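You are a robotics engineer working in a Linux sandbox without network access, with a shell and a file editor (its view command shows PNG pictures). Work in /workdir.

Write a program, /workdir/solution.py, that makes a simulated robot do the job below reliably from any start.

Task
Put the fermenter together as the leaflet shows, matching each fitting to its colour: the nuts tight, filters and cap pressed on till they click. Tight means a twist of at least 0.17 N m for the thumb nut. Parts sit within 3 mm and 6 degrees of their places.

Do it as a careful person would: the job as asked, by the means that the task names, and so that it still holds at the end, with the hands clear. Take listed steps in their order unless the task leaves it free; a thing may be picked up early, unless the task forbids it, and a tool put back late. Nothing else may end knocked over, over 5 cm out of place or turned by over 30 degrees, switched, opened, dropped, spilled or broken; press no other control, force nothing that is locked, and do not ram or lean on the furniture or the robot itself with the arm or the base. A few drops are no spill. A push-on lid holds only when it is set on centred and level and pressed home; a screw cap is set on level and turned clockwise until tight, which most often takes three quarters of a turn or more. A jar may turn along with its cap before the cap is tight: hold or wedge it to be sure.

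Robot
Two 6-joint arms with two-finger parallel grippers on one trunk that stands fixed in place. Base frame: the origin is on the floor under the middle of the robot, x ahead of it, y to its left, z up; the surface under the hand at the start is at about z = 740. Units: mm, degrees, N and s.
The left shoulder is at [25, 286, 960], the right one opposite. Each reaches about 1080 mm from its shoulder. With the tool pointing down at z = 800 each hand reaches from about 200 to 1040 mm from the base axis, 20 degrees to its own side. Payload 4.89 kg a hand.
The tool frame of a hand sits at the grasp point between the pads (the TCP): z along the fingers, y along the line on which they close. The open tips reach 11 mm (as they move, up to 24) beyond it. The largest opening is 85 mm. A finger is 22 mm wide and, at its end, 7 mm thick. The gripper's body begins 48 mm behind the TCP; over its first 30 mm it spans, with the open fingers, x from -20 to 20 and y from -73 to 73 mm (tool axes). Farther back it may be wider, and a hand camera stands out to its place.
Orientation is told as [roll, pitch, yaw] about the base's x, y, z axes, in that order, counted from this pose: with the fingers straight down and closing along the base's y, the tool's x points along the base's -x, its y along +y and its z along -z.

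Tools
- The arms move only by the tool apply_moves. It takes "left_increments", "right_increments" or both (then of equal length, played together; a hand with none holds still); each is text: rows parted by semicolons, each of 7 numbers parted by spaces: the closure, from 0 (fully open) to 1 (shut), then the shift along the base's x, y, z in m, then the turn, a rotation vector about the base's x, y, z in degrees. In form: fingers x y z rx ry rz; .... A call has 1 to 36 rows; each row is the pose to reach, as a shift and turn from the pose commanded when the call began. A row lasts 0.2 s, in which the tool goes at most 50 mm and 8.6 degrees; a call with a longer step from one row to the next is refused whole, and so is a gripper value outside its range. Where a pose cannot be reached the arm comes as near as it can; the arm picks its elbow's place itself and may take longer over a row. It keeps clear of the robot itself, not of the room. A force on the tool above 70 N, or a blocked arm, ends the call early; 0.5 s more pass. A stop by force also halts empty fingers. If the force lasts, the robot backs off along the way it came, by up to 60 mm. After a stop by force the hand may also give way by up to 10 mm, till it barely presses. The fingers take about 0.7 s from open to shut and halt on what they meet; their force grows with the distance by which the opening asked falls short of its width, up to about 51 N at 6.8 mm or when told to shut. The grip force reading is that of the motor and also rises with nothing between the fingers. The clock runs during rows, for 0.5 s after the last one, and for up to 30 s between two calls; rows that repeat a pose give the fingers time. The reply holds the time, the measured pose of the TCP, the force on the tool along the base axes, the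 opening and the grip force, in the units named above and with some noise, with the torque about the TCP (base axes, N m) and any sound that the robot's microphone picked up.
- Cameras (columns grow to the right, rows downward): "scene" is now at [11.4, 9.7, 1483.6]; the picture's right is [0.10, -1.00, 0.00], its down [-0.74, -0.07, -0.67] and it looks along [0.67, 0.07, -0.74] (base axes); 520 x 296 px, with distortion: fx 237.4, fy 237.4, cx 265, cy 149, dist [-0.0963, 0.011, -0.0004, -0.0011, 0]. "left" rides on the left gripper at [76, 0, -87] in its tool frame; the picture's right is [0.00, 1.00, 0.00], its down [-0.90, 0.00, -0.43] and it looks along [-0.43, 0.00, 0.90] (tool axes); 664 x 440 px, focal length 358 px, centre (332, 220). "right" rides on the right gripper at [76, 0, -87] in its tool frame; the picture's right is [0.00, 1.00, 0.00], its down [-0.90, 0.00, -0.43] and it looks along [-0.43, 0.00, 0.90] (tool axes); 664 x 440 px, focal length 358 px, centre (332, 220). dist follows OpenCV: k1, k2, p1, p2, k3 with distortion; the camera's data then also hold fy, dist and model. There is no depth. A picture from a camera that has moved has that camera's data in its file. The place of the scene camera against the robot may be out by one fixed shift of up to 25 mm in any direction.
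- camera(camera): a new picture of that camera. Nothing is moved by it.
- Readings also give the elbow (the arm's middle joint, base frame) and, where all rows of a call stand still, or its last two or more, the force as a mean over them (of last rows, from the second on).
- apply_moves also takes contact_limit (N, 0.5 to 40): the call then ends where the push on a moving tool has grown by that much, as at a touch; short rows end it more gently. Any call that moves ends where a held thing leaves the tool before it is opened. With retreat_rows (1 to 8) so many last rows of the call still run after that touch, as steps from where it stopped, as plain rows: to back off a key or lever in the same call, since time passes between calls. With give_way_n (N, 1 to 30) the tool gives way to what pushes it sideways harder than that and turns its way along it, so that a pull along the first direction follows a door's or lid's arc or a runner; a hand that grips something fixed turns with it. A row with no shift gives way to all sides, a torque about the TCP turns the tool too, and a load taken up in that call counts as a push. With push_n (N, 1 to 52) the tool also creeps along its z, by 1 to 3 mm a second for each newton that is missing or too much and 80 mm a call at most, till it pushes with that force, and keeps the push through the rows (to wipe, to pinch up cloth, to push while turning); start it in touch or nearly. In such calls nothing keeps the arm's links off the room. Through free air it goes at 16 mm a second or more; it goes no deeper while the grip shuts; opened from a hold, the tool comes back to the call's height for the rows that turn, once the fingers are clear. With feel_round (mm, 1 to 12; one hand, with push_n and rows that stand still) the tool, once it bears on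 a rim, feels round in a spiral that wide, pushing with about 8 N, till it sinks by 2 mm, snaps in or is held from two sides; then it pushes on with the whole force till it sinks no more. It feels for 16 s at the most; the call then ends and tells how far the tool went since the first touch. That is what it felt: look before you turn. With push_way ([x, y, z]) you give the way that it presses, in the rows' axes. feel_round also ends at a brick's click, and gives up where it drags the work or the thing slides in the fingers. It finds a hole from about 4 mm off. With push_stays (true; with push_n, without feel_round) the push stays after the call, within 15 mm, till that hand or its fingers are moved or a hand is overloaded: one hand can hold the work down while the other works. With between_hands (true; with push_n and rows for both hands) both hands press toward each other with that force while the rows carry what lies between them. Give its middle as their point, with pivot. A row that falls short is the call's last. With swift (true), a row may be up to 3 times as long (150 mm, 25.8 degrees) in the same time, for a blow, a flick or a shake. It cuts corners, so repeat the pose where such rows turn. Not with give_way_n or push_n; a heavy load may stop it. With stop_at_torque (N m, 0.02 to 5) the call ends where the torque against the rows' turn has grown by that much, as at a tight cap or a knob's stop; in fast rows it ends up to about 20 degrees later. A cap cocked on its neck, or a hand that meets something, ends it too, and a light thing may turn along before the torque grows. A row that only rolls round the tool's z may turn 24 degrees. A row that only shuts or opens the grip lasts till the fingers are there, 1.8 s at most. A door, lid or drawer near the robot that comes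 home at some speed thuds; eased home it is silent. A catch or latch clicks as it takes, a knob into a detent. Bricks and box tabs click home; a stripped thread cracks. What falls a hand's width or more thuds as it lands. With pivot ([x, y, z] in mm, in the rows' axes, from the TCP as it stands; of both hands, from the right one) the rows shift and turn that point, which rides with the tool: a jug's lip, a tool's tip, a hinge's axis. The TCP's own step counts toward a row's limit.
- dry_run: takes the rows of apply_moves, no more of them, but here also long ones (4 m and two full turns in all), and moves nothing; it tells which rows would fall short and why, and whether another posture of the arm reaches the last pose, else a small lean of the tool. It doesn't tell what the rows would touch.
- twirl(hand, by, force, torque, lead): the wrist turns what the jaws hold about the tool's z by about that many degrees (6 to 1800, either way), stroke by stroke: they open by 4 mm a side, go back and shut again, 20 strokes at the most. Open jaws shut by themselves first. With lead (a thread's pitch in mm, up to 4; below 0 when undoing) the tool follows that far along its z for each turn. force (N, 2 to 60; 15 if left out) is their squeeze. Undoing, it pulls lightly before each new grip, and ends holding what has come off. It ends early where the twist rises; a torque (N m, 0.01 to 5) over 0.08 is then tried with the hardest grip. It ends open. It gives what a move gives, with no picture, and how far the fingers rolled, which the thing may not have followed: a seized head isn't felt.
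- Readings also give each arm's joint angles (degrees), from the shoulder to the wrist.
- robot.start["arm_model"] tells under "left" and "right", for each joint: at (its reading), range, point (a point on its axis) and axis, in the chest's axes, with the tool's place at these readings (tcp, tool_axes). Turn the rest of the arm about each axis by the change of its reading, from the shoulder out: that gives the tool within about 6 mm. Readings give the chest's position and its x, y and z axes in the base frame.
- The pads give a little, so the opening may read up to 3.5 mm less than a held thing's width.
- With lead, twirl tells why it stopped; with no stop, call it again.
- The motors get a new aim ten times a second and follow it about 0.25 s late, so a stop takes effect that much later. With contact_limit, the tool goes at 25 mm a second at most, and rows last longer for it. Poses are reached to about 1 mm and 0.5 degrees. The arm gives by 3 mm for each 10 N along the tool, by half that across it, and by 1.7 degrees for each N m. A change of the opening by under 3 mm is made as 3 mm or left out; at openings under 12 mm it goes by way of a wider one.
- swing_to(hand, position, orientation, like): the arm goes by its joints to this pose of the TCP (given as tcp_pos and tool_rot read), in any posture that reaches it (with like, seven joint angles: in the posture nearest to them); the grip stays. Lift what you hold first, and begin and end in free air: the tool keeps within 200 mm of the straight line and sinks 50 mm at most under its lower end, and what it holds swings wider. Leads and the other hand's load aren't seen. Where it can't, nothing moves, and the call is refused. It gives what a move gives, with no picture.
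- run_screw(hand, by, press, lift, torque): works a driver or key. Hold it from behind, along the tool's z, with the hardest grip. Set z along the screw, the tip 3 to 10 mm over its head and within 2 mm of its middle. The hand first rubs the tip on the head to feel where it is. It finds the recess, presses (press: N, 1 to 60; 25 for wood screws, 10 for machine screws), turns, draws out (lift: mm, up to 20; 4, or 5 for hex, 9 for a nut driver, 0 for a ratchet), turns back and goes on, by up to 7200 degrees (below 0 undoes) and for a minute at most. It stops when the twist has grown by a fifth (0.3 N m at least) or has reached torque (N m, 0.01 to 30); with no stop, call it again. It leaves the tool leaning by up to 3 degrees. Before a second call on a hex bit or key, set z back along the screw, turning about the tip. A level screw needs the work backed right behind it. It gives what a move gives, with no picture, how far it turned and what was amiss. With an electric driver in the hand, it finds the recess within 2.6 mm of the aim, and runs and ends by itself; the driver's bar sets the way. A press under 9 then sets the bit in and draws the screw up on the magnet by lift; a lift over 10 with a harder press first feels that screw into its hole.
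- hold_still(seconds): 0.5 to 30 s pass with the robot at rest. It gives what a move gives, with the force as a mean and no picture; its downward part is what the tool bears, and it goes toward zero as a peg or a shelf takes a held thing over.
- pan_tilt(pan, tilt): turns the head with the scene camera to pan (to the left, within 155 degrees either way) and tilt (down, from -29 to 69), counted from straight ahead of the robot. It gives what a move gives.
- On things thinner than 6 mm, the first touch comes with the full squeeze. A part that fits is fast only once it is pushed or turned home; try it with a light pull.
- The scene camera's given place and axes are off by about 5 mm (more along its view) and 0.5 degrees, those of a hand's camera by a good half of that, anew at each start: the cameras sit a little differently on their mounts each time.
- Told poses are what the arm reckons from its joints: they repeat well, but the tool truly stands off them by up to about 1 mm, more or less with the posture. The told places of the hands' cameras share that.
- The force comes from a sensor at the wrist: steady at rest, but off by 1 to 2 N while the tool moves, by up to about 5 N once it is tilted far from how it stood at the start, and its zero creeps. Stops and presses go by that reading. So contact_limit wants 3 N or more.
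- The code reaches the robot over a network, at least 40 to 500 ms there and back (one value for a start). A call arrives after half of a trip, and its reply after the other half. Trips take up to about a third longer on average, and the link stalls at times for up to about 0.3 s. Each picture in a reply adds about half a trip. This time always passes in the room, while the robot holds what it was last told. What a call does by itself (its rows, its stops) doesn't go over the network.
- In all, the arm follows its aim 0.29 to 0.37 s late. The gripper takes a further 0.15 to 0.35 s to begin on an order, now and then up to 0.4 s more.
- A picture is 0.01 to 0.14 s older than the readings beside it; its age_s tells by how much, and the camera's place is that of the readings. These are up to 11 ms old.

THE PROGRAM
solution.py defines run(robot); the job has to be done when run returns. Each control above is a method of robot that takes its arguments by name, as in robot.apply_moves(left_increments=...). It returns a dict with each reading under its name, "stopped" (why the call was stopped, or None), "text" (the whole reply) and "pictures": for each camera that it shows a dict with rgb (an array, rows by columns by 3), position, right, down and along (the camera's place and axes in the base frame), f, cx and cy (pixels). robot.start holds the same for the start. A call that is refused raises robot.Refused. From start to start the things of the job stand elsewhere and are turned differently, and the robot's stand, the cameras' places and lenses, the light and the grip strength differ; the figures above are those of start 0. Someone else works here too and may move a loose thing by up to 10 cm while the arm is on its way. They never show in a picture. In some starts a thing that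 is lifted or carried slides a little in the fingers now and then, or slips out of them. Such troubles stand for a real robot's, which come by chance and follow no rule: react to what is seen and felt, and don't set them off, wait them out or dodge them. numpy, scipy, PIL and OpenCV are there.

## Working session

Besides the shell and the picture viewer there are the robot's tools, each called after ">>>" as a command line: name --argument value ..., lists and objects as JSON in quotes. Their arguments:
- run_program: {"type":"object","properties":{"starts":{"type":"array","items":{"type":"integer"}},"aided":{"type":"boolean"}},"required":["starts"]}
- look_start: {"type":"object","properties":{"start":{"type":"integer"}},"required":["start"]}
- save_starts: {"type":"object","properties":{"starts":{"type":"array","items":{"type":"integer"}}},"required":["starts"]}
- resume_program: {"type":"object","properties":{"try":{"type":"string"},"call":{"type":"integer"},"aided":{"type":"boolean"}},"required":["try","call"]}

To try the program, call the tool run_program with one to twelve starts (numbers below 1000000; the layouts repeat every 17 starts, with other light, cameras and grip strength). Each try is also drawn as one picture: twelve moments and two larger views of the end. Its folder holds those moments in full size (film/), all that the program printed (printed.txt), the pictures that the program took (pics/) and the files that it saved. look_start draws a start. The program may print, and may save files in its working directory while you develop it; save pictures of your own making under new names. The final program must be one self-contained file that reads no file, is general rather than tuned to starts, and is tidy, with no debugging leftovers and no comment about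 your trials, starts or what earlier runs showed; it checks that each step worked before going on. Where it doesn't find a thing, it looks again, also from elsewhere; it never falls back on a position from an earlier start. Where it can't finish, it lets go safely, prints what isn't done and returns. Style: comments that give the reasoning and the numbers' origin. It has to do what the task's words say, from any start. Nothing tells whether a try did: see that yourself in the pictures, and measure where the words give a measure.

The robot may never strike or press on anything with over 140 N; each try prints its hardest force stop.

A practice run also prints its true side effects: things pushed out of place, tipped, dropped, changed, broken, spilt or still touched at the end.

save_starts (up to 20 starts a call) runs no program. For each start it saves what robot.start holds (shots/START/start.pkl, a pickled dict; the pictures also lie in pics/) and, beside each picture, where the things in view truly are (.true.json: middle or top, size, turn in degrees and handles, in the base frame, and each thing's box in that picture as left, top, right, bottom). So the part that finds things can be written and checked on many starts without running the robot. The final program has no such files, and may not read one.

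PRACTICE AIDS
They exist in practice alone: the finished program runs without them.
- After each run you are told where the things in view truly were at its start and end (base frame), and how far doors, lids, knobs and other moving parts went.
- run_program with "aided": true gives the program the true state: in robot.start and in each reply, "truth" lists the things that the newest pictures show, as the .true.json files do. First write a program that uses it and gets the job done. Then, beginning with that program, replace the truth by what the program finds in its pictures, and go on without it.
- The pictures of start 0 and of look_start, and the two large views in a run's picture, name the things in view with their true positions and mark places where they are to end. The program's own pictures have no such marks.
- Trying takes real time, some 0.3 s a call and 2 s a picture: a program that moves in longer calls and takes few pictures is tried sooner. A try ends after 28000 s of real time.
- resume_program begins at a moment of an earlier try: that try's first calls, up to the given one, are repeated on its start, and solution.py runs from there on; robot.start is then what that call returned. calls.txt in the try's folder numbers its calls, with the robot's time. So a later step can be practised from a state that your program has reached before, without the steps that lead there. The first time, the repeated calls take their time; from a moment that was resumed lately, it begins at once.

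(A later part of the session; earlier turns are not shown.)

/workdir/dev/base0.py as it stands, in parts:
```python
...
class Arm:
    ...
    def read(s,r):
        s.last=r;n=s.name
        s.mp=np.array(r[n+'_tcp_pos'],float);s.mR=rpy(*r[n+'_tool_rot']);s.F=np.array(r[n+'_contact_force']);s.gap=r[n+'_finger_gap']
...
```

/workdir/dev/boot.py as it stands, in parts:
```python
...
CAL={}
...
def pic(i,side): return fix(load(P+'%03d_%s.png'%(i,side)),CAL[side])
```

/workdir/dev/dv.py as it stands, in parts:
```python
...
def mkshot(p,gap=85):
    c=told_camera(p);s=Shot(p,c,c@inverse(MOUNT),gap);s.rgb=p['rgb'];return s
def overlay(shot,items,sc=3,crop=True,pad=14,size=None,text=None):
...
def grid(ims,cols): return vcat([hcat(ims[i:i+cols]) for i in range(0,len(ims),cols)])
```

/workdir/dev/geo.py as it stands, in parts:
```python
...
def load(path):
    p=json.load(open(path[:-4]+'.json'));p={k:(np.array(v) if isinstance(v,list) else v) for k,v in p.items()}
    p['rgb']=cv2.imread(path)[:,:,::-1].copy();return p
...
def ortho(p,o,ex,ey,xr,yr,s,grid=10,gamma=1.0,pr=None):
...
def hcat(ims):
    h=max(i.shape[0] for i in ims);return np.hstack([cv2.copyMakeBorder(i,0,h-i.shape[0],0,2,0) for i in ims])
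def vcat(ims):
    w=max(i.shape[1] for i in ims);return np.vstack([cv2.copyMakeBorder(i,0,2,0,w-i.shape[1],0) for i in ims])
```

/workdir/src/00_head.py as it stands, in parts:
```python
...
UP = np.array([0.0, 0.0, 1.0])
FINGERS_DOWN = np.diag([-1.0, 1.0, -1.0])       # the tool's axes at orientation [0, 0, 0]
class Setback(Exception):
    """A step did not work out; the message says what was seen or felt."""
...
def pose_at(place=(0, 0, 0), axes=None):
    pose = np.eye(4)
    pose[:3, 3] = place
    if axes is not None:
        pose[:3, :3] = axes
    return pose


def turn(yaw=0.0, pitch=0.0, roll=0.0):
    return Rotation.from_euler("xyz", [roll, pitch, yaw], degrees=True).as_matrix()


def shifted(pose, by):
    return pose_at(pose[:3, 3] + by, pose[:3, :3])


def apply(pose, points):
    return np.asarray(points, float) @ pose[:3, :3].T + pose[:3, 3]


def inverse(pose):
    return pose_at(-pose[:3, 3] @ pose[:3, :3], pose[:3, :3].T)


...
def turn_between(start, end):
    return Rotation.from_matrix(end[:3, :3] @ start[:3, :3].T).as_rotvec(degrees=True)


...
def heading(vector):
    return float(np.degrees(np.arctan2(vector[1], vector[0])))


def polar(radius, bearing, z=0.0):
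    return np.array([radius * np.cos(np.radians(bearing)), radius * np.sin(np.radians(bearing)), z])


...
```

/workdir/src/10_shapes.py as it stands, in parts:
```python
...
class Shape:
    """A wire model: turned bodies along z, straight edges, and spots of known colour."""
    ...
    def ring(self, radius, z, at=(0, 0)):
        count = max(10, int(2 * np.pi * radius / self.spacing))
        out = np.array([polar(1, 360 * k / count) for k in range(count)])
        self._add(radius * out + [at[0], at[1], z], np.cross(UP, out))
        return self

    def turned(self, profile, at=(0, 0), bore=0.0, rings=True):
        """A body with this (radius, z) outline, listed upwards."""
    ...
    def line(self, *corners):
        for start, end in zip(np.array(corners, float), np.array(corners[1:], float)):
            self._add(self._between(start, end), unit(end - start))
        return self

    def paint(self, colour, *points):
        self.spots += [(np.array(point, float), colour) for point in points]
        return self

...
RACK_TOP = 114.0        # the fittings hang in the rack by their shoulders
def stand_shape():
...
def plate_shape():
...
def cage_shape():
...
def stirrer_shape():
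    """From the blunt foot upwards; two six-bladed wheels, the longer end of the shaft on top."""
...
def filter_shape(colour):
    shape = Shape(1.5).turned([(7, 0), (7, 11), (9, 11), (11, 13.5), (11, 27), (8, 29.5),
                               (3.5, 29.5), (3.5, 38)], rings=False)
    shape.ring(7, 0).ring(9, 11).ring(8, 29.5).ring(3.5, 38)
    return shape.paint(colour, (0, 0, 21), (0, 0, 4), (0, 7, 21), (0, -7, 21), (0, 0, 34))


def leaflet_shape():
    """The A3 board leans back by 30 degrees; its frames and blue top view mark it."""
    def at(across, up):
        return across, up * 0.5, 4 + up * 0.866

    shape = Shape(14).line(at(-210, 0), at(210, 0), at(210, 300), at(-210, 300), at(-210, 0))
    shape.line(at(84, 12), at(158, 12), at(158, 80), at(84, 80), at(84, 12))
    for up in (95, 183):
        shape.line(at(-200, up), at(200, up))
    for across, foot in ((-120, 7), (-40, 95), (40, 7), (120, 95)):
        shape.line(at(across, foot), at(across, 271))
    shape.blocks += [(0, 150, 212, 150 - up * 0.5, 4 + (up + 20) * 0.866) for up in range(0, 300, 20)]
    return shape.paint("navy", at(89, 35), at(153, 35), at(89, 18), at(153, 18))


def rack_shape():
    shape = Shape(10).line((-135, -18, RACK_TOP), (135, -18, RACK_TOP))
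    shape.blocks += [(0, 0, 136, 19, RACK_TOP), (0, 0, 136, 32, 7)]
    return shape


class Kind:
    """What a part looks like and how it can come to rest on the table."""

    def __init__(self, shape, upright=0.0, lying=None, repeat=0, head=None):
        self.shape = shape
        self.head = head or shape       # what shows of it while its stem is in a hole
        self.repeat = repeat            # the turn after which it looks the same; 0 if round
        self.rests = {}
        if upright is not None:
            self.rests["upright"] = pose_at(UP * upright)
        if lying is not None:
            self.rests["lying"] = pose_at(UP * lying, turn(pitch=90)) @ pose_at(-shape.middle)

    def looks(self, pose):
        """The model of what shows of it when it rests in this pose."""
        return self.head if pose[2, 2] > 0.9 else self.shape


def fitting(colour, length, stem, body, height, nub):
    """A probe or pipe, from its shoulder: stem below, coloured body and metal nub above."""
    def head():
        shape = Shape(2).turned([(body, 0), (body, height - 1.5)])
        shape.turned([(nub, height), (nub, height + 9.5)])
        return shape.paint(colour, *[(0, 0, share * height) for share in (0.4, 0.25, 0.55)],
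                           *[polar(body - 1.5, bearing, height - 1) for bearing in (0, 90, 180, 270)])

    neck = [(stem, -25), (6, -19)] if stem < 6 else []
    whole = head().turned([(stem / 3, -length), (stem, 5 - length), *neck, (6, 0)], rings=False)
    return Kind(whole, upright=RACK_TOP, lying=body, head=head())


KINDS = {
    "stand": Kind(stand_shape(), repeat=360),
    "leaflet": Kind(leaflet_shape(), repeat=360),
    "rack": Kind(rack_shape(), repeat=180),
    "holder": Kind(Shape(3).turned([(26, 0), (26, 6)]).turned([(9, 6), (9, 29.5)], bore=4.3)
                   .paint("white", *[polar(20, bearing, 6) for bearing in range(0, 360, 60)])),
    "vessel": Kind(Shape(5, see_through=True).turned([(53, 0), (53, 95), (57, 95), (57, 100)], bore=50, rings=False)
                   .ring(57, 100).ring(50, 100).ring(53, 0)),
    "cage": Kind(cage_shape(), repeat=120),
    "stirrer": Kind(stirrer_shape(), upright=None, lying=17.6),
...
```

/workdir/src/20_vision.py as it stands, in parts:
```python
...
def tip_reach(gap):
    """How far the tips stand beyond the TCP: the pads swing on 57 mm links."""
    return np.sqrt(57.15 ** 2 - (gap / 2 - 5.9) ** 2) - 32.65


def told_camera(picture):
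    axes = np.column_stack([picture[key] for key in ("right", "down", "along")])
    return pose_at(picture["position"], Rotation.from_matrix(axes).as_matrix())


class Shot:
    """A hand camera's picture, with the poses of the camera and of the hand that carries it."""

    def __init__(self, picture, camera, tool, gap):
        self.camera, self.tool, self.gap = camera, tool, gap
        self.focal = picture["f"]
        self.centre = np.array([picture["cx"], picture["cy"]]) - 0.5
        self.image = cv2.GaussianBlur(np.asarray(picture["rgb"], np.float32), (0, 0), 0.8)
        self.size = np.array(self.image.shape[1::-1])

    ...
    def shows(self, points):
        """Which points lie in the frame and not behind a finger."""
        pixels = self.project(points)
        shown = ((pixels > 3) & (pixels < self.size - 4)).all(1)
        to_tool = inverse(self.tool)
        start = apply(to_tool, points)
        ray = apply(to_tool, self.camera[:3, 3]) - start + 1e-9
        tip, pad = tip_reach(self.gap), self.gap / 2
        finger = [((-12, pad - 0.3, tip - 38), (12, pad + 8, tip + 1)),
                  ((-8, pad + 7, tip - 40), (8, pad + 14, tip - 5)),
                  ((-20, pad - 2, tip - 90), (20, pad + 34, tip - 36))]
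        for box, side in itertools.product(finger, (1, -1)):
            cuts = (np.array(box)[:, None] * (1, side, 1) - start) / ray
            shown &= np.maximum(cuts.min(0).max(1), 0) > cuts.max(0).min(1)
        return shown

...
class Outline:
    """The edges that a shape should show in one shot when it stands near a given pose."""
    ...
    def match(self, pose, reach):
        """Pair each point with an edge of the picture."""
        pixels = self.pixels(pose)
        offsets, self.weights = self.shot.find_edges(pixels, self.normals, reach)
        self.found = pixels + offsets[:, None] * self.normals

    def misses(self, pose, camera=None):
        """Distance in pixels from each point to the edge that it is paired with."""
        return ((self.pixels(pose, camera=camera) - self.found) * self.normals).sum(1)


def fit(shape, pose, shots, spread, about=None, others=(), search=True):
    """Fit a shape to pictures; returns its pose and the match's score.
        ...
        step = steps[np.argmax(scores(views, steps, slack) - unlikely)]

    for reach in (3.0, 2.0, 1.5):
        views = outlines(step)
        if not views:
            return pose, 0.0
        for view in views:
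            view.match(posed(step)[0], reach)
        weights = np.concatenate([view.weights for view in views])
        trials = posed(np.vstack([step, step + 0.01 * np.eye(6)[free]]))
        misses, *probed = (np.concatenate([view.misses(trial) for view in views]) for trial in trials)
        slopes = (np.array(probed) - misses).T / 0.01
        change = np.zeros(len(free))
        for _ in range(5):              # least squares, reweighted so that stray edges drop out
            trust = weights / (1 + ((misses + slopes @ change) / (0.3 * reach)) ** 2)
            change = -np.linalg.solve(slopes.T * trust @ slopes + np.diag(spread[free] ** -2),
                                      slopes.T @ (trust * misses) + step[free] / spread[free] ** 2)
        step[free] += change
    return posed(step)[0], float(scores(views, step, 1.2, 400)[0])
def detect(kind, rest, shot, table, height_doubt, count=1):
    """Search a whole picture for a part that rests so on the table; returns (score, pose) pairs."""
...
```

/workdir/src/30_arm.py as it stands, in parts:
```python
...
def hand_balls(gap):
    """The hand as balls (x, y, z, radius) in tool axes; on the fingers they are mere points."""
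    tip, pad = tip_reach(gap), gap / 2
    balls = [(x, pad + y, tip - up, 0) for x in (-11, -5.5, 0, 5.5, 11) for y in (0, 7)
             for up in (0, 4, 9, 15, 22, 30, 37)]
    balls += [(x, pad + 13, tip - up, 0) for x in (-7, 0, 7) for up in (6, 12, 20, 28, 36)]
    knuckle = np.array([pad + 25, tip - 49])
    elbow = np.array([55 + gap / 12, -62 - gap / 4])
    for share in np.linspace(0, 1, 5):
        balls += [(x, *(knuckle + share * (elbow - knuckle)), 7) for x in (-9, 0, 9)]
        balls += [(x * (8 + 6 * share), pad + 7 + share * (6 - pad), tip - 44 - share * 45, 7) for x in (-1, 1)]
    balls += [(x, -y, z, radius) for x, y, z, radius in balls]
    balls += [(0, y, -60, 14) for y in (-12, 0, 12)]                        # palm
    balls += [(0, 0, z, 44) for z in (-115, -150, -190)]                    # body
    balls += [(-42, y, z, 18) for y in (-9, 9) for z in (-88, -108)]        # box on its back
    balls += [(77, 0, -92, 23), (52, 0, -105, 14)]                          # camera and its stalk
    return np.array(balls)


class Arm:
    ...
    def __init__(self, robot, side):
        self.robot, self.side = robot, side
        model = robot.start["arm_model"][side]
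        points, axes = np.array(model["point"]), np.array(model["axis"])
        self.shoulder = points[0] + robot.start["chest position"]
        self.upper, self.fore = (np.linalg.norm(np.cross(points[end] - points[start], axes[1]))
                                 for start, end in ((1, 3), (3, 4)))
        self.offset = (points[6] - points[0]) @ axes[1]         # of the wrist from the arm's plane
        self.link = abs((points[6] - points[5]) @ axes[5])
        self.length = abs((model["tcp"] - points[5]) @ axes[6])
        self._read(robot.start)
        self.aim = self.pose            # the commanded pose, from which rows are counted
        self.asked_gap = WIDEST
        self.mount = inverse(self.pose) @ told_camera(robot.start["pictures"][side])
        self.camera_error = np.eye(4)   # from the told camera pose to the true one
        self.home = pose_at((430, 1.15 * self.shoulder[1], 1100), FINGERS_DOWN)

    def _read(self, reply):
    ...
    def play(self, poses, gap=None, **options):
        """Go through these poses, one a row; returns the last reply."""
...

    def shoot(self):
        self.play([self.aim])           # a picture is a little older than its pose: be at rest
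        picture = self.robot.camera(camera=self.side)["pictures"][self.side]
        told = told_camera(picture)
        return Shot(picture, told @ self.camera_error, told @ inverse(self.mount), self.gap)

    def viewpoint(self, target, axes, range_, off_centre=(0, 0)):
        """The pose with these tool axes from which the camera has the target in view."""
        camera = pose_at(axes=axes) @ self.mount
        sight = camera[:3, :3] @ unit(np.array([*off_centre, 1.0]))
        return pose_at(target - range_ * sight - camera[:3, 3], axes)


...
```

View /workdir/v/a.png

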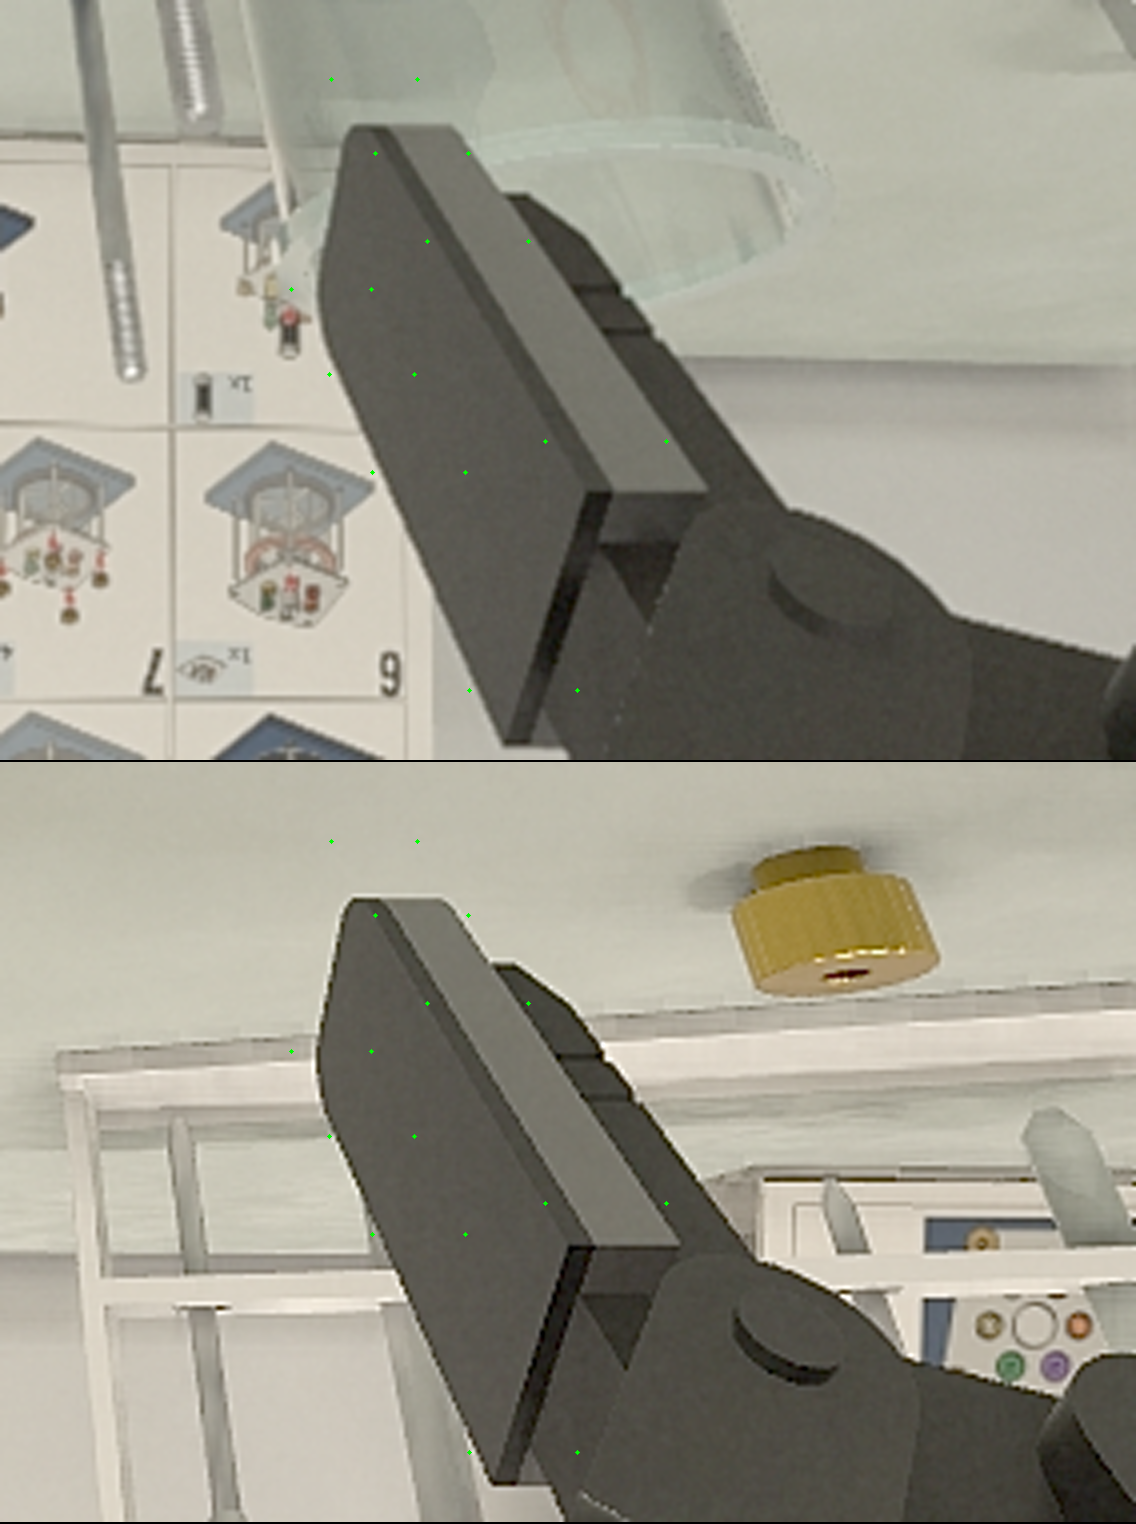

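```bash
cd /workdir/dev && cat > t4.py <<'E'
from dv import *
from boot import pic,P,CAL
from geo import ortho
print(CAL)
st=pickle.load(open('../shots/0/start.pkl','rb'))
for side in('left','right'):
    r,p,y=st[side+'_tool_rot'];T=pose_at(st[side+'_tcp_pos'],turn(y,p,r)@FINGERS_DOWN)
    print((inverse(T)@told_camera(st['pictures'][side])).round(4).tolist())
rows=[]
for side in('left','right'):
    fs=sorted(glob.glob(f'../runs/004_start0/pics/*_{side}.png'))
    i=int(os.path.basename(fs[2])[:3]);q=pic(i,side);T=mkshot(load(fs[2])).tool
    ims=[]
    for sg in(1,-1):
        ims.append(ortho(q,apply(T,[0,sg*85.3/2,0]),T[:3,0],-T[:3,2],(-15,15),(-15,32),9,5,.55))
        ims.append(ortho(q,apply(T,[11,0,0]),sg*T[:3,1],-T[:3,2],(38,58),(-15,32),9,5,.55))
    rows.append(hcat(ims))
cv2.imwrite('../v/a.png',vcat(rows))
E
python3 t4.py
```

```text
{'left': array([ 0.21, -0.24,  5.36,  0.09, -0.03,  0.01]), 'right': array([-0.58, -2.39, -2.53, -0.29, -0.13,  0.09])}
[[-0.0006, -0.9024, -0.4309, 76.2482], [1.0, -0.0006, -0.0001, 0.4], [-0.0001, -0.4309, 0.9024, -87.0332], [0.0, 0.0, 0.0, 1.0]]
[[-0.0001, -0.9017, -0.4323, 76.6481], [1.0, -0.0, -0.0002, 0.3], [0.0002, -0.4323, 0.9017, -84.7664], [0.0, 0.0, 0.0, 1.0]]
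```

View /workdir/v/a.png

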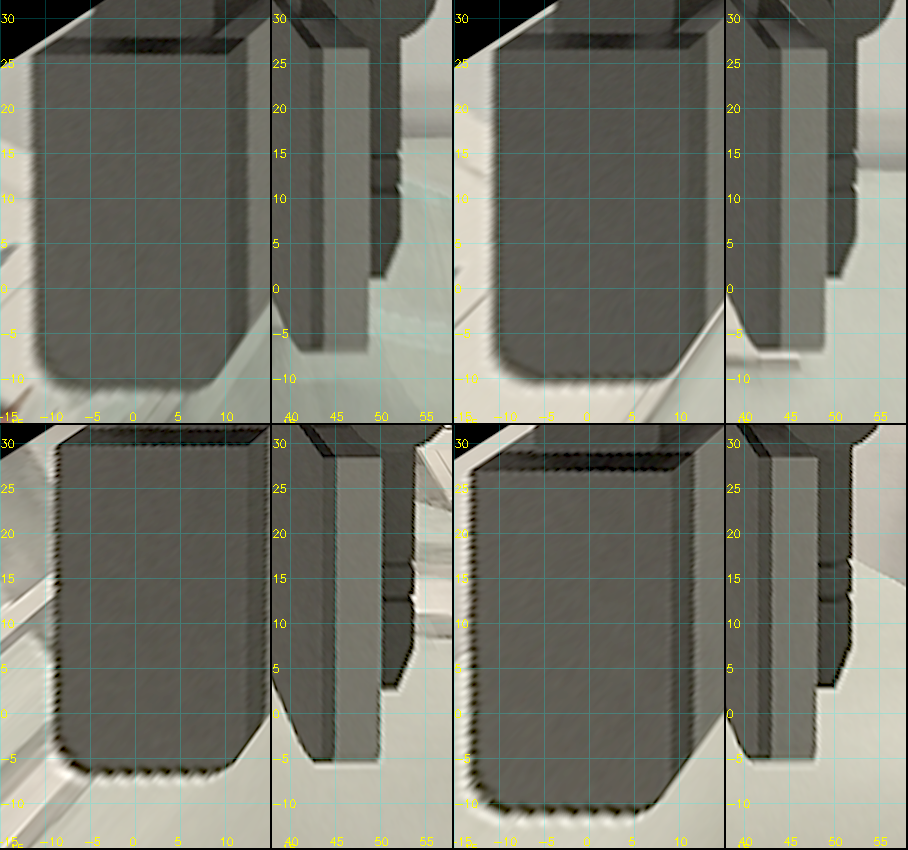

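```bash
cd /workdir/dev && cat > t5.py <<'E'
from dv import *
def pads_shape(gap,P=(11,37.5,5,1.1,6.3,0)):
    w,L,r,ru,th,dg=P
    shape=Shape(1.0);tip=tip_reach(gap)
    for side in (1,-1):
        def at(x,out,up): return x,side*(gap/2+dg+out),tip-up
        arc=[(w-r+r*np.cos(a),r-r*np.sin(a)) for a in np.radians([0,18,36,54,72,90])]
        shape.line(at(w,th,r),at(w,th,L),at(w,0,L),at(-w,0,L),*[at(-x,0,u) for x,u in arc],*[at(x,0,u) for x,u in arc[:1:-1]],at(arc[2][0],th,arc[2][1]))
        shape.line(at(w,ru,r),at(w,ru,L))
    return shape
ims=[];data=[]
for s in sorted(map(int,os.listdir('../shots'))):
    st=pickle.load(open(f'../shots/{s}/start.pkl','rb'))
    for side in('left','right'):
        r,p,y=st[side+'_tool_rot'];T=pose_at(st[side+'_tcp_pos'],turn(y,p,r)@FINGERS_DOWN);pc=st['pictures'][side]
        C=told_camera(pc);g=st[side+'_finger_gap'];sh=Shot(pc,C,shifted(T,UP*1000),g);sh.rgb=pc['rgb']
        S=pads_shape(g)
        P1,_=fit(S,T,[sh],(3,3,4,0,0,0),about=C)
        P2,sc=fit(S,P1,[sh],(1,1,1,.3,.3,.3),about=C)
        E=inverse(C)@T@inverse(P2)@C
        print(s,side,g,round(pc['f']),(inverse(T)@C)[:3,3].round(1),'%.2f'%sc,E[:3,3].round(1),turn_between(np.eye(4),E))
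        if sc<.6 or len(ims)<3: ims.append(overlay(sh,[(S,P2)],size=900,text=f'{s}{side}'))
cv2.imwrite('../v/a.png',grid(ims[:6],2))
E
python3 t5.py
```

```text
0 left 85.3 358 [ 76.2   0.4 -87. ] 0.89 [0.3 0.1 5.4] [ 0.08 -0.12  0.03]
0 right 85.3 358 [ 76.6   0.3 -84.8] 0.90 [-2.1 -1.1 -2.6] [-0.   -0.    0.07]
1 left 85.0 358 [ 76.1   0.  -86.7] 0.89 [ 1.2 -2.2 -4.3] [-0.    0.03 -0.07]
1 right 85.0 358 [ 76.5  -0.1 -85.2] 0.89 [-1.3  3.   2. ] [ 0.1  -0.13 -0.02]
2 left 85.0 358 [ 75.8   0.2 -86.6] 0.88 [-2.7  0.2 -2.6] [0.06 0.02 0.3 ]
2 right 85.0 358 [ 76.3   0.2 -84.8] 0.90 [1.9 3.7 5.2] [-0.03 -0.05  0.1 ]
3 left 85.2 358 [ 76.1  -0.  -86.9] 0.89 [ 0.9 -0.7 -0.7] [-0.06  0.04 -0.21]
3 right 85.2 358 [ 76.5  -0.  -84.8] 0.90 [-0.   1.4  0.4] [ 0.   -0.09 -0.22]
4 left 85.3 358 [ 75.7  -0.1 -87.1] 0.84 [-0.4  1.2  2.2] [ 0.06 -0.12  0.03]
4 right 85.3 358 [ 76.3  -0.  -85. ] 0.88 [ 0.2 -1.9 -5.1] [0.09 0.28 0.17]
5 left 85.1 358 [ 75.9  -0.1 -86.8] 0.88 [ 1.8 -1.7 -1.9] [-0.05  0.28  0.01]
5 right 85.1 358 [ 76.5   0.2 -85. ] 0.89 [ 1.7  1.3 -2.1] [ 0.07 -0.1  -0.06]
6 left 85.3 358 [ 76.3   0.1 -86.7] 0.89 [1.7 0.5 0.4] [ 0.14  0.03 -0.14]
6 right 85.3 358 [ 76.5   0.6 -85.1] 0.88 [ 0.7 -1.4  0.3] [-0.03 -0.21 -0.34]
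7 left 85.1 358 [ 75.9   0.1 -86.5] 0.86 [ 2.5 -1.9 -3.9] [-0.03  0.12  0.39]
7 right 85.1 358 [ 76.3   0.3 -84.9] 0.90 [0.6 2.2 1.8] [ 0.17 -0.05  0.17]
8 left 85.1 358 [ 75.8   0.  -87. ] 0.88 [ 3.1  1.2 -0.6] [0.04 0.02 0.21]
8 right 85.1 358 [ 76.3   0.2 -84.9] 0.91 [ 2.1  3.7 -7.1] [-0.01  0.19  0.26]
9 left 85.3 358 [ 75.9  -0.1 -86. ] 0.87 [ 0.9  1.1 -8.6] [ 0.01 -0.01 -0.09]
9 right 85.3 358 [ 76.4   0.1 -85.1] 0.88 [ 0.3  3.4 -0.1] [0.02 0.06 0.14]
10 left 85.3 358 [ 75.8   0.  -86.6] 0.87 [-0.9 -4.3 -0.2] [ 0.17 -0.08 -0.12]
10 right 85.3 358 [ 76.4   0.2 -85.1] 0.89 [ 0.5  1.  -0.4] [ 0.13 -0.02  0.03]
11 left 85.2 358 [ 76.    0.  -86.6] 0.85 [0.5 1.8 0.1] [-0.08  0.24  0.22]
11 right 85.2 358 [ 76.6   0.4 -84.5] 0.88 [-2.9  2.   2. ] [0.06 0.15 0.04]
12 left 85.2 358 [ 75.7   0.  -86.8] 0.90 [-1.3  1.3 -0.4] [ 0.03 -0.06 -0.28]
12 right 85.2 358 [ 76.8   0.1 -84.8] 0.90 [ 0.2  0.6 -1. ] [ 0.1  -0.09 -0.  ]
13 left 85.0 358 [ 76.1   0.2 -86.4] 0.90 [ 2.  -0.9 -3.4] [ 0.02 -0.13 -0.19]
13 right 85.0 358 [ 76.4   0.  -84.8] 0.90 [1.7 4.7 3.2] [0.07 0.26 0.2 ]
14 left 85.3 358 [ 76.    0.1 -86.9] 0.87 [ 1.4  0.5 -3.1] [0.09 0.16 0.1 ]
14 right 85.3 358 [ 76.1   0.4 -85. ] 0.90 [ 0.5  1.  -5.5] [-0.01  0.15  0.15]
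15 left 85.1 358 [ 76.2  -0.1 -86.6] 0.88 [ 0.3  2.6 -3.2] [-0.04  0.01 -0.11]
15 right 85.1 358 [ 76.5   0.1 -84.8] 0.90 [-5.  -0.7 -6.6] [ 0.03 -0.09 -0.23]
16 left 85.3 358 [ 76.   -0.1 -86.9] 0.83 [-1.2 -2.1  2.1] [ 0.    0.18 -0.03]
16 right 85.3 358 [ 76.4   0.2 -84.7] 0.90 [-0.8 -1.2  0.7] [0.09 0.13 0.06]
17 left 85.1 358 [ 76.1   0.  -86.6] 0.90 [ 0.1  1.4 -2.7] [-0.12  0.05  0.08]
17 right 85.1 358 [ 76.2   0.3 -84.9] 0.91 [-0.5  1.6 -2. ] [-0.02  0.14  0.22]
18 left 85.1 358 [ 76.   -0.1 -87. ] 0.88 [-2.7 -2.  -1. ] [-0.03 -0.08  0.47]
18 right 85.1 358 [ 76.5   0.2 -84.9] 0.90 [ 1.4  0.  -6.1] [-0.06 -0.13 -0.03]
24 left 85.1 358 [ 76.1   0.2 -86.7] 0.88 [-0.9  0.3  5.5] [-0.02 -0.01 -0.15]
24 right 85.1 358 [ 76.4   0.2 -85.2] 0.89 [ 1.1  3.3 -5.9] [-0.15  0.05  0.15]
27 left 85.2 358 [ 76.    0.1 -86.7] 0.86 [ 0.2 -0.8 -4.9] [ 0.07 -0.01  0.16]
27 right 85.2 358 [ 76.2  -0.2 -85. ] 0.91 [-0.6  0.9 -5.6] [ 0.04  0.02 -0.11]
34 left 85.3 358 [ 76.2   0.  -86.8] 0.88 [0.1 2.4 1.6] [-0.03 -0.1  -0.03]
34 right 85.3 358 [ 76.5  -0.2 -85.2] 0.89 [-0.7  1.6 -3.9] [ 0.06 -0.23  0.16]
41 left 85.3 358 [ 76.2  -0.1 -86.7] 0.87 [-0.   1.2 -4.6] [0.1  0.08 0.04]
41 right 85.3 358 [ 76.5   0.2 -85.1] 0.91 [ 2.9 -1.   2. ] [0.08 0.12 0.09]
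```

View /workdir/v/a.png

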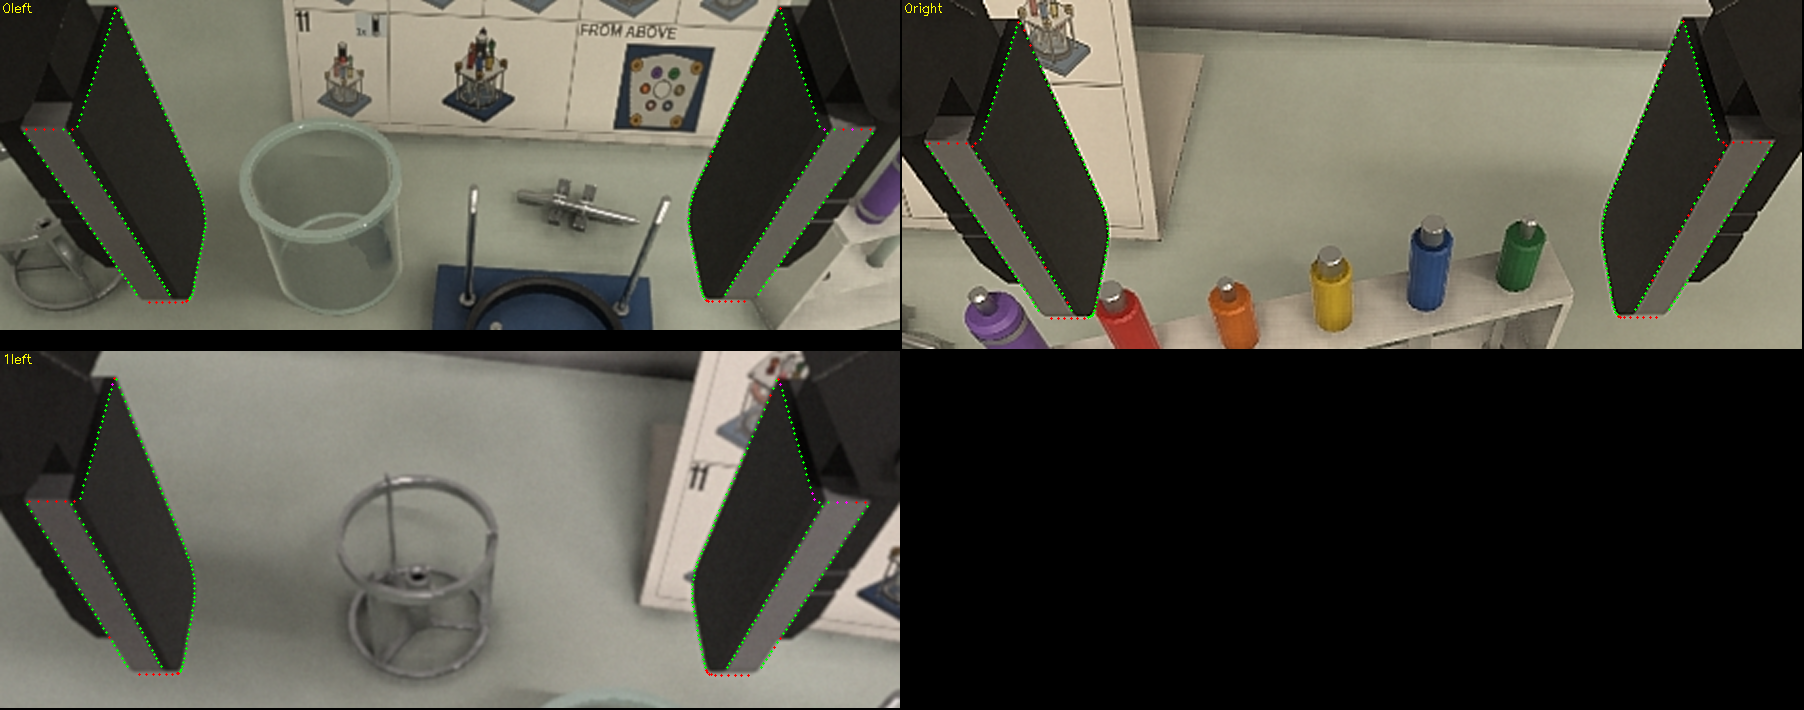

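```bash
cd /workdir/dev && sed -n '1,10p' t5.py > t6.py && cat >> t6.py <<'E'
D=[]
for s in sorted(map(int,os.listdir('../shots')))[:12]:
    st=pickle.load(open(f'../shots/{s}/start.pkl','rb'))
    for side in('left','right'):
        r,p,y=st[side+'_tool_rot'];T=pose_at(st[side+'_tcp_pos'],turn(y,p,r)@FINGERS_DOWN);pc=st['pictures'][side]
        C=told_camera(pc);sh=Shot(pc,C,shifted(T,UP*1000),85)
        D.append((T,C,sh,fit(pads_shape(85.2),T,[sh],(3,3,4,0,0,0),about=C)[0]))
def ev(P):
    S=pads_shape(85.2,P);e=[];Es=[]
    for T,C,sh,P1 in D:
        P2,sc=fit(S,P1,[sh],(1,1,1,.3,.3,.3),about=C,search=False);o=Outline(S,P2,sh);o.match(P2,2);m=o.misses(P2)
        e.append(np.average(np.minimum(abs(m),1.5),weights=o.weights));E=inverse(C)@T@inverse(P2)@C;Es.append(np.r_[E[:3,3],turn_between(np.eye(4),E)])
    return np.mean(e),np.mean(Es,0),np.std(Es,0)
P=np.array([11,37.5,6,1.1,6.3,0]);b=ev(P)[0]
for st in(.3,.12):
  for k in(1,2,3,4,0,5,1,2):
    for d in(st,-st):
        while 1:
            Q=P.copy();Q[k]+=d;e=ev(Q)[0]
            if e<b-1e-3:P,b=Q,e
            else:break
print(P,ev(P),ev([11,37.5,6,1.1,6.3,0]))
E
python3 t6.py
```

```text
[11.   37.68  5.28  1.52  6.6   0.12] (np.float64(0.16084547531538398), array([ 0.45,  0.18, -1.45,  0.03,  0.01,  0.03]), array([1.55, 2.03, 3.33, 0.11, 0.14, 0.19])) (np.float64(0.3161007659689051), array([ 0.45,  0.46, -0.86, -0.02,  0.01,  0.03]), array([1.53, 2.01, 3.32, 0.07, 0.12, 0.18]))
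```

```bash
cd /workdir
python3 - <<'E'
import re
p='src/10_shapes.py';s=open(p).read()
a=s.index('def leaflet_shape');b=s.index('def rack_shape')
s=s[:a]+'''def leaflet_shape():
    """The A3 board leans back by 30 degrees; its lower right frames, with the top view, mark it."""
    def at(across, up):
        return across, up * 0.5, 4 + up * 0.866

    shape = Shape(7).line(at(-60, 0), at(210, 0), at(210, 95))
    shape.line(at(84, 12), at(158, 12), at(158, 80), at(84, 80), at(84, 12))
    shape.line(at(-60, 95), at(200, 95)).line(at(40, 7), at(40, 95))
    shape.blocks += [(0, 150, 212, 150 - up * 0.5, 4 + (up + 20) * 0.866) for up in range(0, 300, 20)]
    return shape.paint("navy", at(89, 35), at(153, 35), at(89, 18), at(153, 18))


def pads_shape(gap, tip):
    """Both finger pads in tool axes, as the hand's camera sees them: 22 x 37.6, rubber on metal."""
    shape = Shape(1)
    corner = [(5.7 + 5.3 * np.cos(a), 5.3 - 5.3 * np.sin(a)) for a in np.radians(range(0, 91, 18))]
    outline = [(11, 6.6, 5.3), (11, 6.6, 37.6), (11, 0, 37.6), (-11, 0, 37.6),
               *[(-x, 0, up) for x, up in corner], *[(x, 0, up) for x, up in corner[:1:-1]],
               (corner[2][0], 6.6, corner[2][1])]
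    for side, edge in itertools.product((1, -1), (outline, [(11, 1.5, 5.3), (11, 1.5, 37.6)])):
        shape.line(*[(x, side * (gap / 2 + out), tip - up) for x, out, up in edge])
    return shape


'''+s[b:]
a=s.index('class Kind:')
s=s[:a]+'''class Kind:
    """What a part looks like, how it can come to rest on the table, and where to take hold of it."""

    def __init__(self, shape, grips=(), upright=0.0, lying=None, repeat=0, head=None):
        self.shape = shape
        self.head = head or shape       # what shows of it while its stem is in a hole
        self.grips = grips              # off its axis by, height, width, depth between the pads
        self.repeat = repeat            # the turn after which it looks the same; 0 if round
        self.rests = {}
        if upright is not None:
            self.rests["upright"] = pose_at(UP * upright)
        if lying is not None:
            self.rests["lying"] = pose_at(UP * lying, turn(pitch=90)) @ pose_at(-shape.middle)

    def looks(self, pose):
        """The model of what shows of it when it rests in this pose."""
        return self.head if pose[2, 2] > 0.9 else self.shape


def fitting(colour, length, stem, body, height, nub):
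    """A probe or pipe, from its shoulder: stem below, coloured body and metal nub above."""
    def head():
        shape = Shape(2).turned([(body, 0), (body, height - 1.5)])
        shape.turned([(nub, height), (nub, height + 9.5)])
        return shape.paint(colour, *[(0, 0, share * height) for share in (0.4, 0.25, 0.55)],
                           *[polar(body - 1.5, bearing, height - 1) for bearing in (0, 90, 180, 270)])

    neck = [(stem, -25), (6, -19)] if stem < 6 else []
    whole = head().turned([(stem / 3, -length), (stem, 5 - length), *neck, (6, 0)], rings=False)
    return Kind(whole, [(0, height - 12, 2 * body, 11)], upright=RACK_TOP, lying=body, head=head())


KINDS = {
    "stand": Kind(stand_shape(), repeat=360),
    "leaflet": Kind(leaflet_shape(), repeat=360),
    "rack": Kind(rack_shape(), repeat=180),
    "holder": Kind(Shape(3).turned([(26, 0), (26, 6)]).turned([(9, 6), (9, 29.5)], bore=4.3)
                   .paint("white", *[polar(20, bearing, 6) for bearing in range(0, 360, 60)])),
    "vessel": Kind(Shape(5, see_through=True).turned([(53, 0), (53, 95), (57, 95), (57, 100)], bore=50, rings=False)
                   .ring(57, 100).ring(50, 100).ring(53, 0), [(52.9, 97.5, 8.2, 18)]),
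    "cage": Kind(cage_shape(), [(0, 46, 15, 9), (46, 81, 5, 12)], repeat=120),
    "stirrer": Kind(stirrer_shape(), [(0, 82, 8, 8)], upright=None, lying=17.6),
    "gasket": Kind(Shape(5).turned([(61, 0), (61, 10)], bore=48)
                   .paint("red", *[polar(55, bearing, 10) for bearing in range(0, 360, 45)]),
                   [(53.9, 8.5, 14.2, 6.5)]),
    "head plate": Kind(plate_shape(), [(0, 27, 26, 8.5)], repeat=360),
    "nut": Kind(Shape(1.5).turned([(7.5, 0), (7.5, 6)], rings=False).turned([(12, 6), (12, 18)]).ring(3.3, 18)
                .paint("brass", *[polar(8, bearing, 18) for bearing in range(0, 360, 60)]),
                [(0, 12, 24, 7)], lying=12),
    "temperature probe": fitting("yellow", 92, 3, 9, 34, 5),
    "oxygen probe": fitting("blue", 96, 6, 9, 40, 5),
    "acidity probe": fitting("red", 96, 6, 9, 40, 5),
    "sampling pipe": fitting("orange", 84, 3, 9, 30, 3.5),
    "exhaust cooler": fitting("purple", 28, 6, 10, 52, 3.5),
    "air pipe": fitting("green", 104, 3, 9, 30, 3.5),
    "cap": Kind(Shape(1.2).turned([(8, 0), (8, 16), (6, 18)])
                .paint("orange", (0, 0, 9), *[polar(4, bearing, 16) for bearing in (0, 120, 240)]),
                [(0, 10, 16, 7)], lying=8),
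    "exhaust filter": Kind(filter_shape("purple"), [(0, 20, 22, 7)], upright=None, lying=11),
    "air filter": Kind(filter_shape("green"), [(0, 20, 22, 7)], upright=None, lying=11),
    "motor": Kind(Shape(3).turned([(17, 0), (17, 20), (17, 78), (17, 84), (15, 86)])
                  .paint("black", (0, 0, 30), (0, 0, 40)), [(0, 74, 34, 11)], lying=17),
}
'''
open(p,'w').write(s)

p='src/20_vision.py';s=open(p).read()
s=s.replace('''        weights = np.concatenate([view.weights for view in views])
''','''        weights = np.concatenate([view.weights for view in views])
        weights *= min(1, 60 / (weights.sum() + 1e-9))          # neighbouring points share their errors
''')
s=s.replace('''        to_tool = inverse(self.tool)
''','''        if self.gap is None:
            return shown
        to_tool = inverse(self.tool)
''').replace("def __init__(self, picture, camera, tool, gap):","def __init__(self, picture, camera, tool=None, gap=None):")
open(p,'w').write(s)

p='src/30_arm.py';s=open(p).read()
s=s.replace('''    balls = [(x, pad + y, tip - up, 0) for x in (-11, -5.5, 0, 5.5, 11) for y in (0, 7)
             for up in (0, 4, 9, 15, 22, 30, 37)]
''','''    balls = [(share * half, pad + y, tip - up, 0) for share in (-1, -0.5, 0, 0.5, 1) for y in (0, 7)
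             for half, up in ((6, 0), (9.5, 1.6), (11, 5), (11, 12), (11, 20), (11, 28), (11, 37))]
''')
s=s.replace('''        self.mount = inverse(self.pose) @ told_camera(robot.start["pictures"][side])
        self.camera_error = np.eye(4)   # from the told camera pose to the true one
        self.home = pose_at((430, 1.15 * self.shoulder[1], 1100), FINGERS_DOWN)
''','''        self.told_mount = self.mount = None     # the camera in tool axes, as told and as it truly sits
        self.load = self.hold = None            # the part in the hand, and its pose in tool axes
        self.home = pose_at((380, 1.3 * self.shoulder[1], 1120), FINGERS_DOWN)
''')
a=s.index('    def shoot(self):');b=s.index('    def viewpoint')
s=s[:a]+'''    # -- looking

    def _picture(self):
        self.play([self.aim])           # a picture is a little older than its pose: be at rest
        return self.robot.camera(camera=self.side)["pictures"][self.side]

    def calibrate(self):
        """The camera sits a few mm off its told place; the open pads in its picture tell how."""
        picture = self._picture()
        told = told_camera(picture)
        shot, pads = Shot(picture, told), pads_shape(85.4, tip_reach(85.4))     # 85.4 at the end stop
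        tool, _ = fit(pads, self.pose, [shot], (3, 3, 4, 0, 0, 0), about=told)
        tool, score = fit(pads, tool, [shot], (2, 2, 2, 0.3, 0.3, 0.3), about=told)
        if score < 0.6:
            raise Setback(f"the {self.side} fingers don't stand out in their camera's picture")
        self.told_mount, self.mount = inverse(self.pose) @ told, inverse(tool) @ told
        log("calibrated", self.side, score, self.mount[:3, 3] - self.told_mount[:3, 3])  # dev

    def shoot(self):
        picture = self._picture()
        tool = told_camera(picture) @ inverse(self.told_mount)
        return Shot(picture, tool @ self.mount, tool, self.gap)

'''+s[b:]
open(p,'w').write(s)
E
cd dev && cat > t7.py <<'E'
from dv import *
ims=[]
for f in sorted(glob.glob('../runs/007_start*/pics/0*[th]t.png')):
    s=mkshot(load(f));tz=json.load(open(os.path.dirname(f)+'/../truth.json'))[0]['foot_top_z'][0] if '7/' not in f else 740
    t=time.time();r=detect(KINDS['leaflet'],np.eye(4),s,tz,3)
    print(f[12:],'%.1f'%(time.time()-t),[(round(sc,2),p[:3,3].round(),round(heading(p[:3,0]))) for sc,p in r])
    if r and r[0][0]>.3: ims.append(overlay(s,[(KINDS['leaflet'].shape,r[0][1])],size=440,text='%.2f'%r[0][0]))
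cv2.imwrite('../v/a.png',grid(ims[:12],4))
E
python3 t7.py | grep -v '\[\]'
```

```text
start11/pics/000_right.png 0.9 [(0.34, array([631., 232., 743.]), 110)]
start11/pics/007_right.png 0.7 [(0.35, array([ 522., -426.,  745.]), 9)]
start11/pics/024_right.png 0.4 [(0.31, array([641., 256., 747.]), 57)]
start11/pics/027_right.png 1.0 [(0.84, array([815., 407., 748.]), -85)]
start11/pics/031_right.png 0.8 [(0.57, array([669., 209., 745.]), 118)]
start14/pics/007_right.png 0.9 [(0.27, array([ 746., -126.,  751.]), 162)]
start14/pics/028_right.png 1.2 [(0.54, array([ 708., -142.,  749.]), 171)]
start14/pics/032_right.png 0.8 [(0.24, array([ 655., -209.,  749.]), 105)]
start3/pics/000_right.png 0.9 [(0.62, array([775., 115., 737.]), -175)]
start3/pics/007_right.png 0.7 [(0.35, array([645.,  16., 736.]), 108)]
start3/pics/024_right.png 0.5 [(0.26, array([625.,  69., 737.]), 98)]
start3/pics/027_right.png 1.3 [(0.61, array([779., 116., 737.]), -176)]
start3/pics/031_right.png 0.9 [(0.44, array([741.,  27., 736.]), 91)]
start7/pics/000_right.png 0.9 [(0.52, array([ 889., -161.,  741.]), 167)]
start7/pics/007_right.png 0.7 [(0.53, array([ 937., -166.,  740.]), 168)]
```

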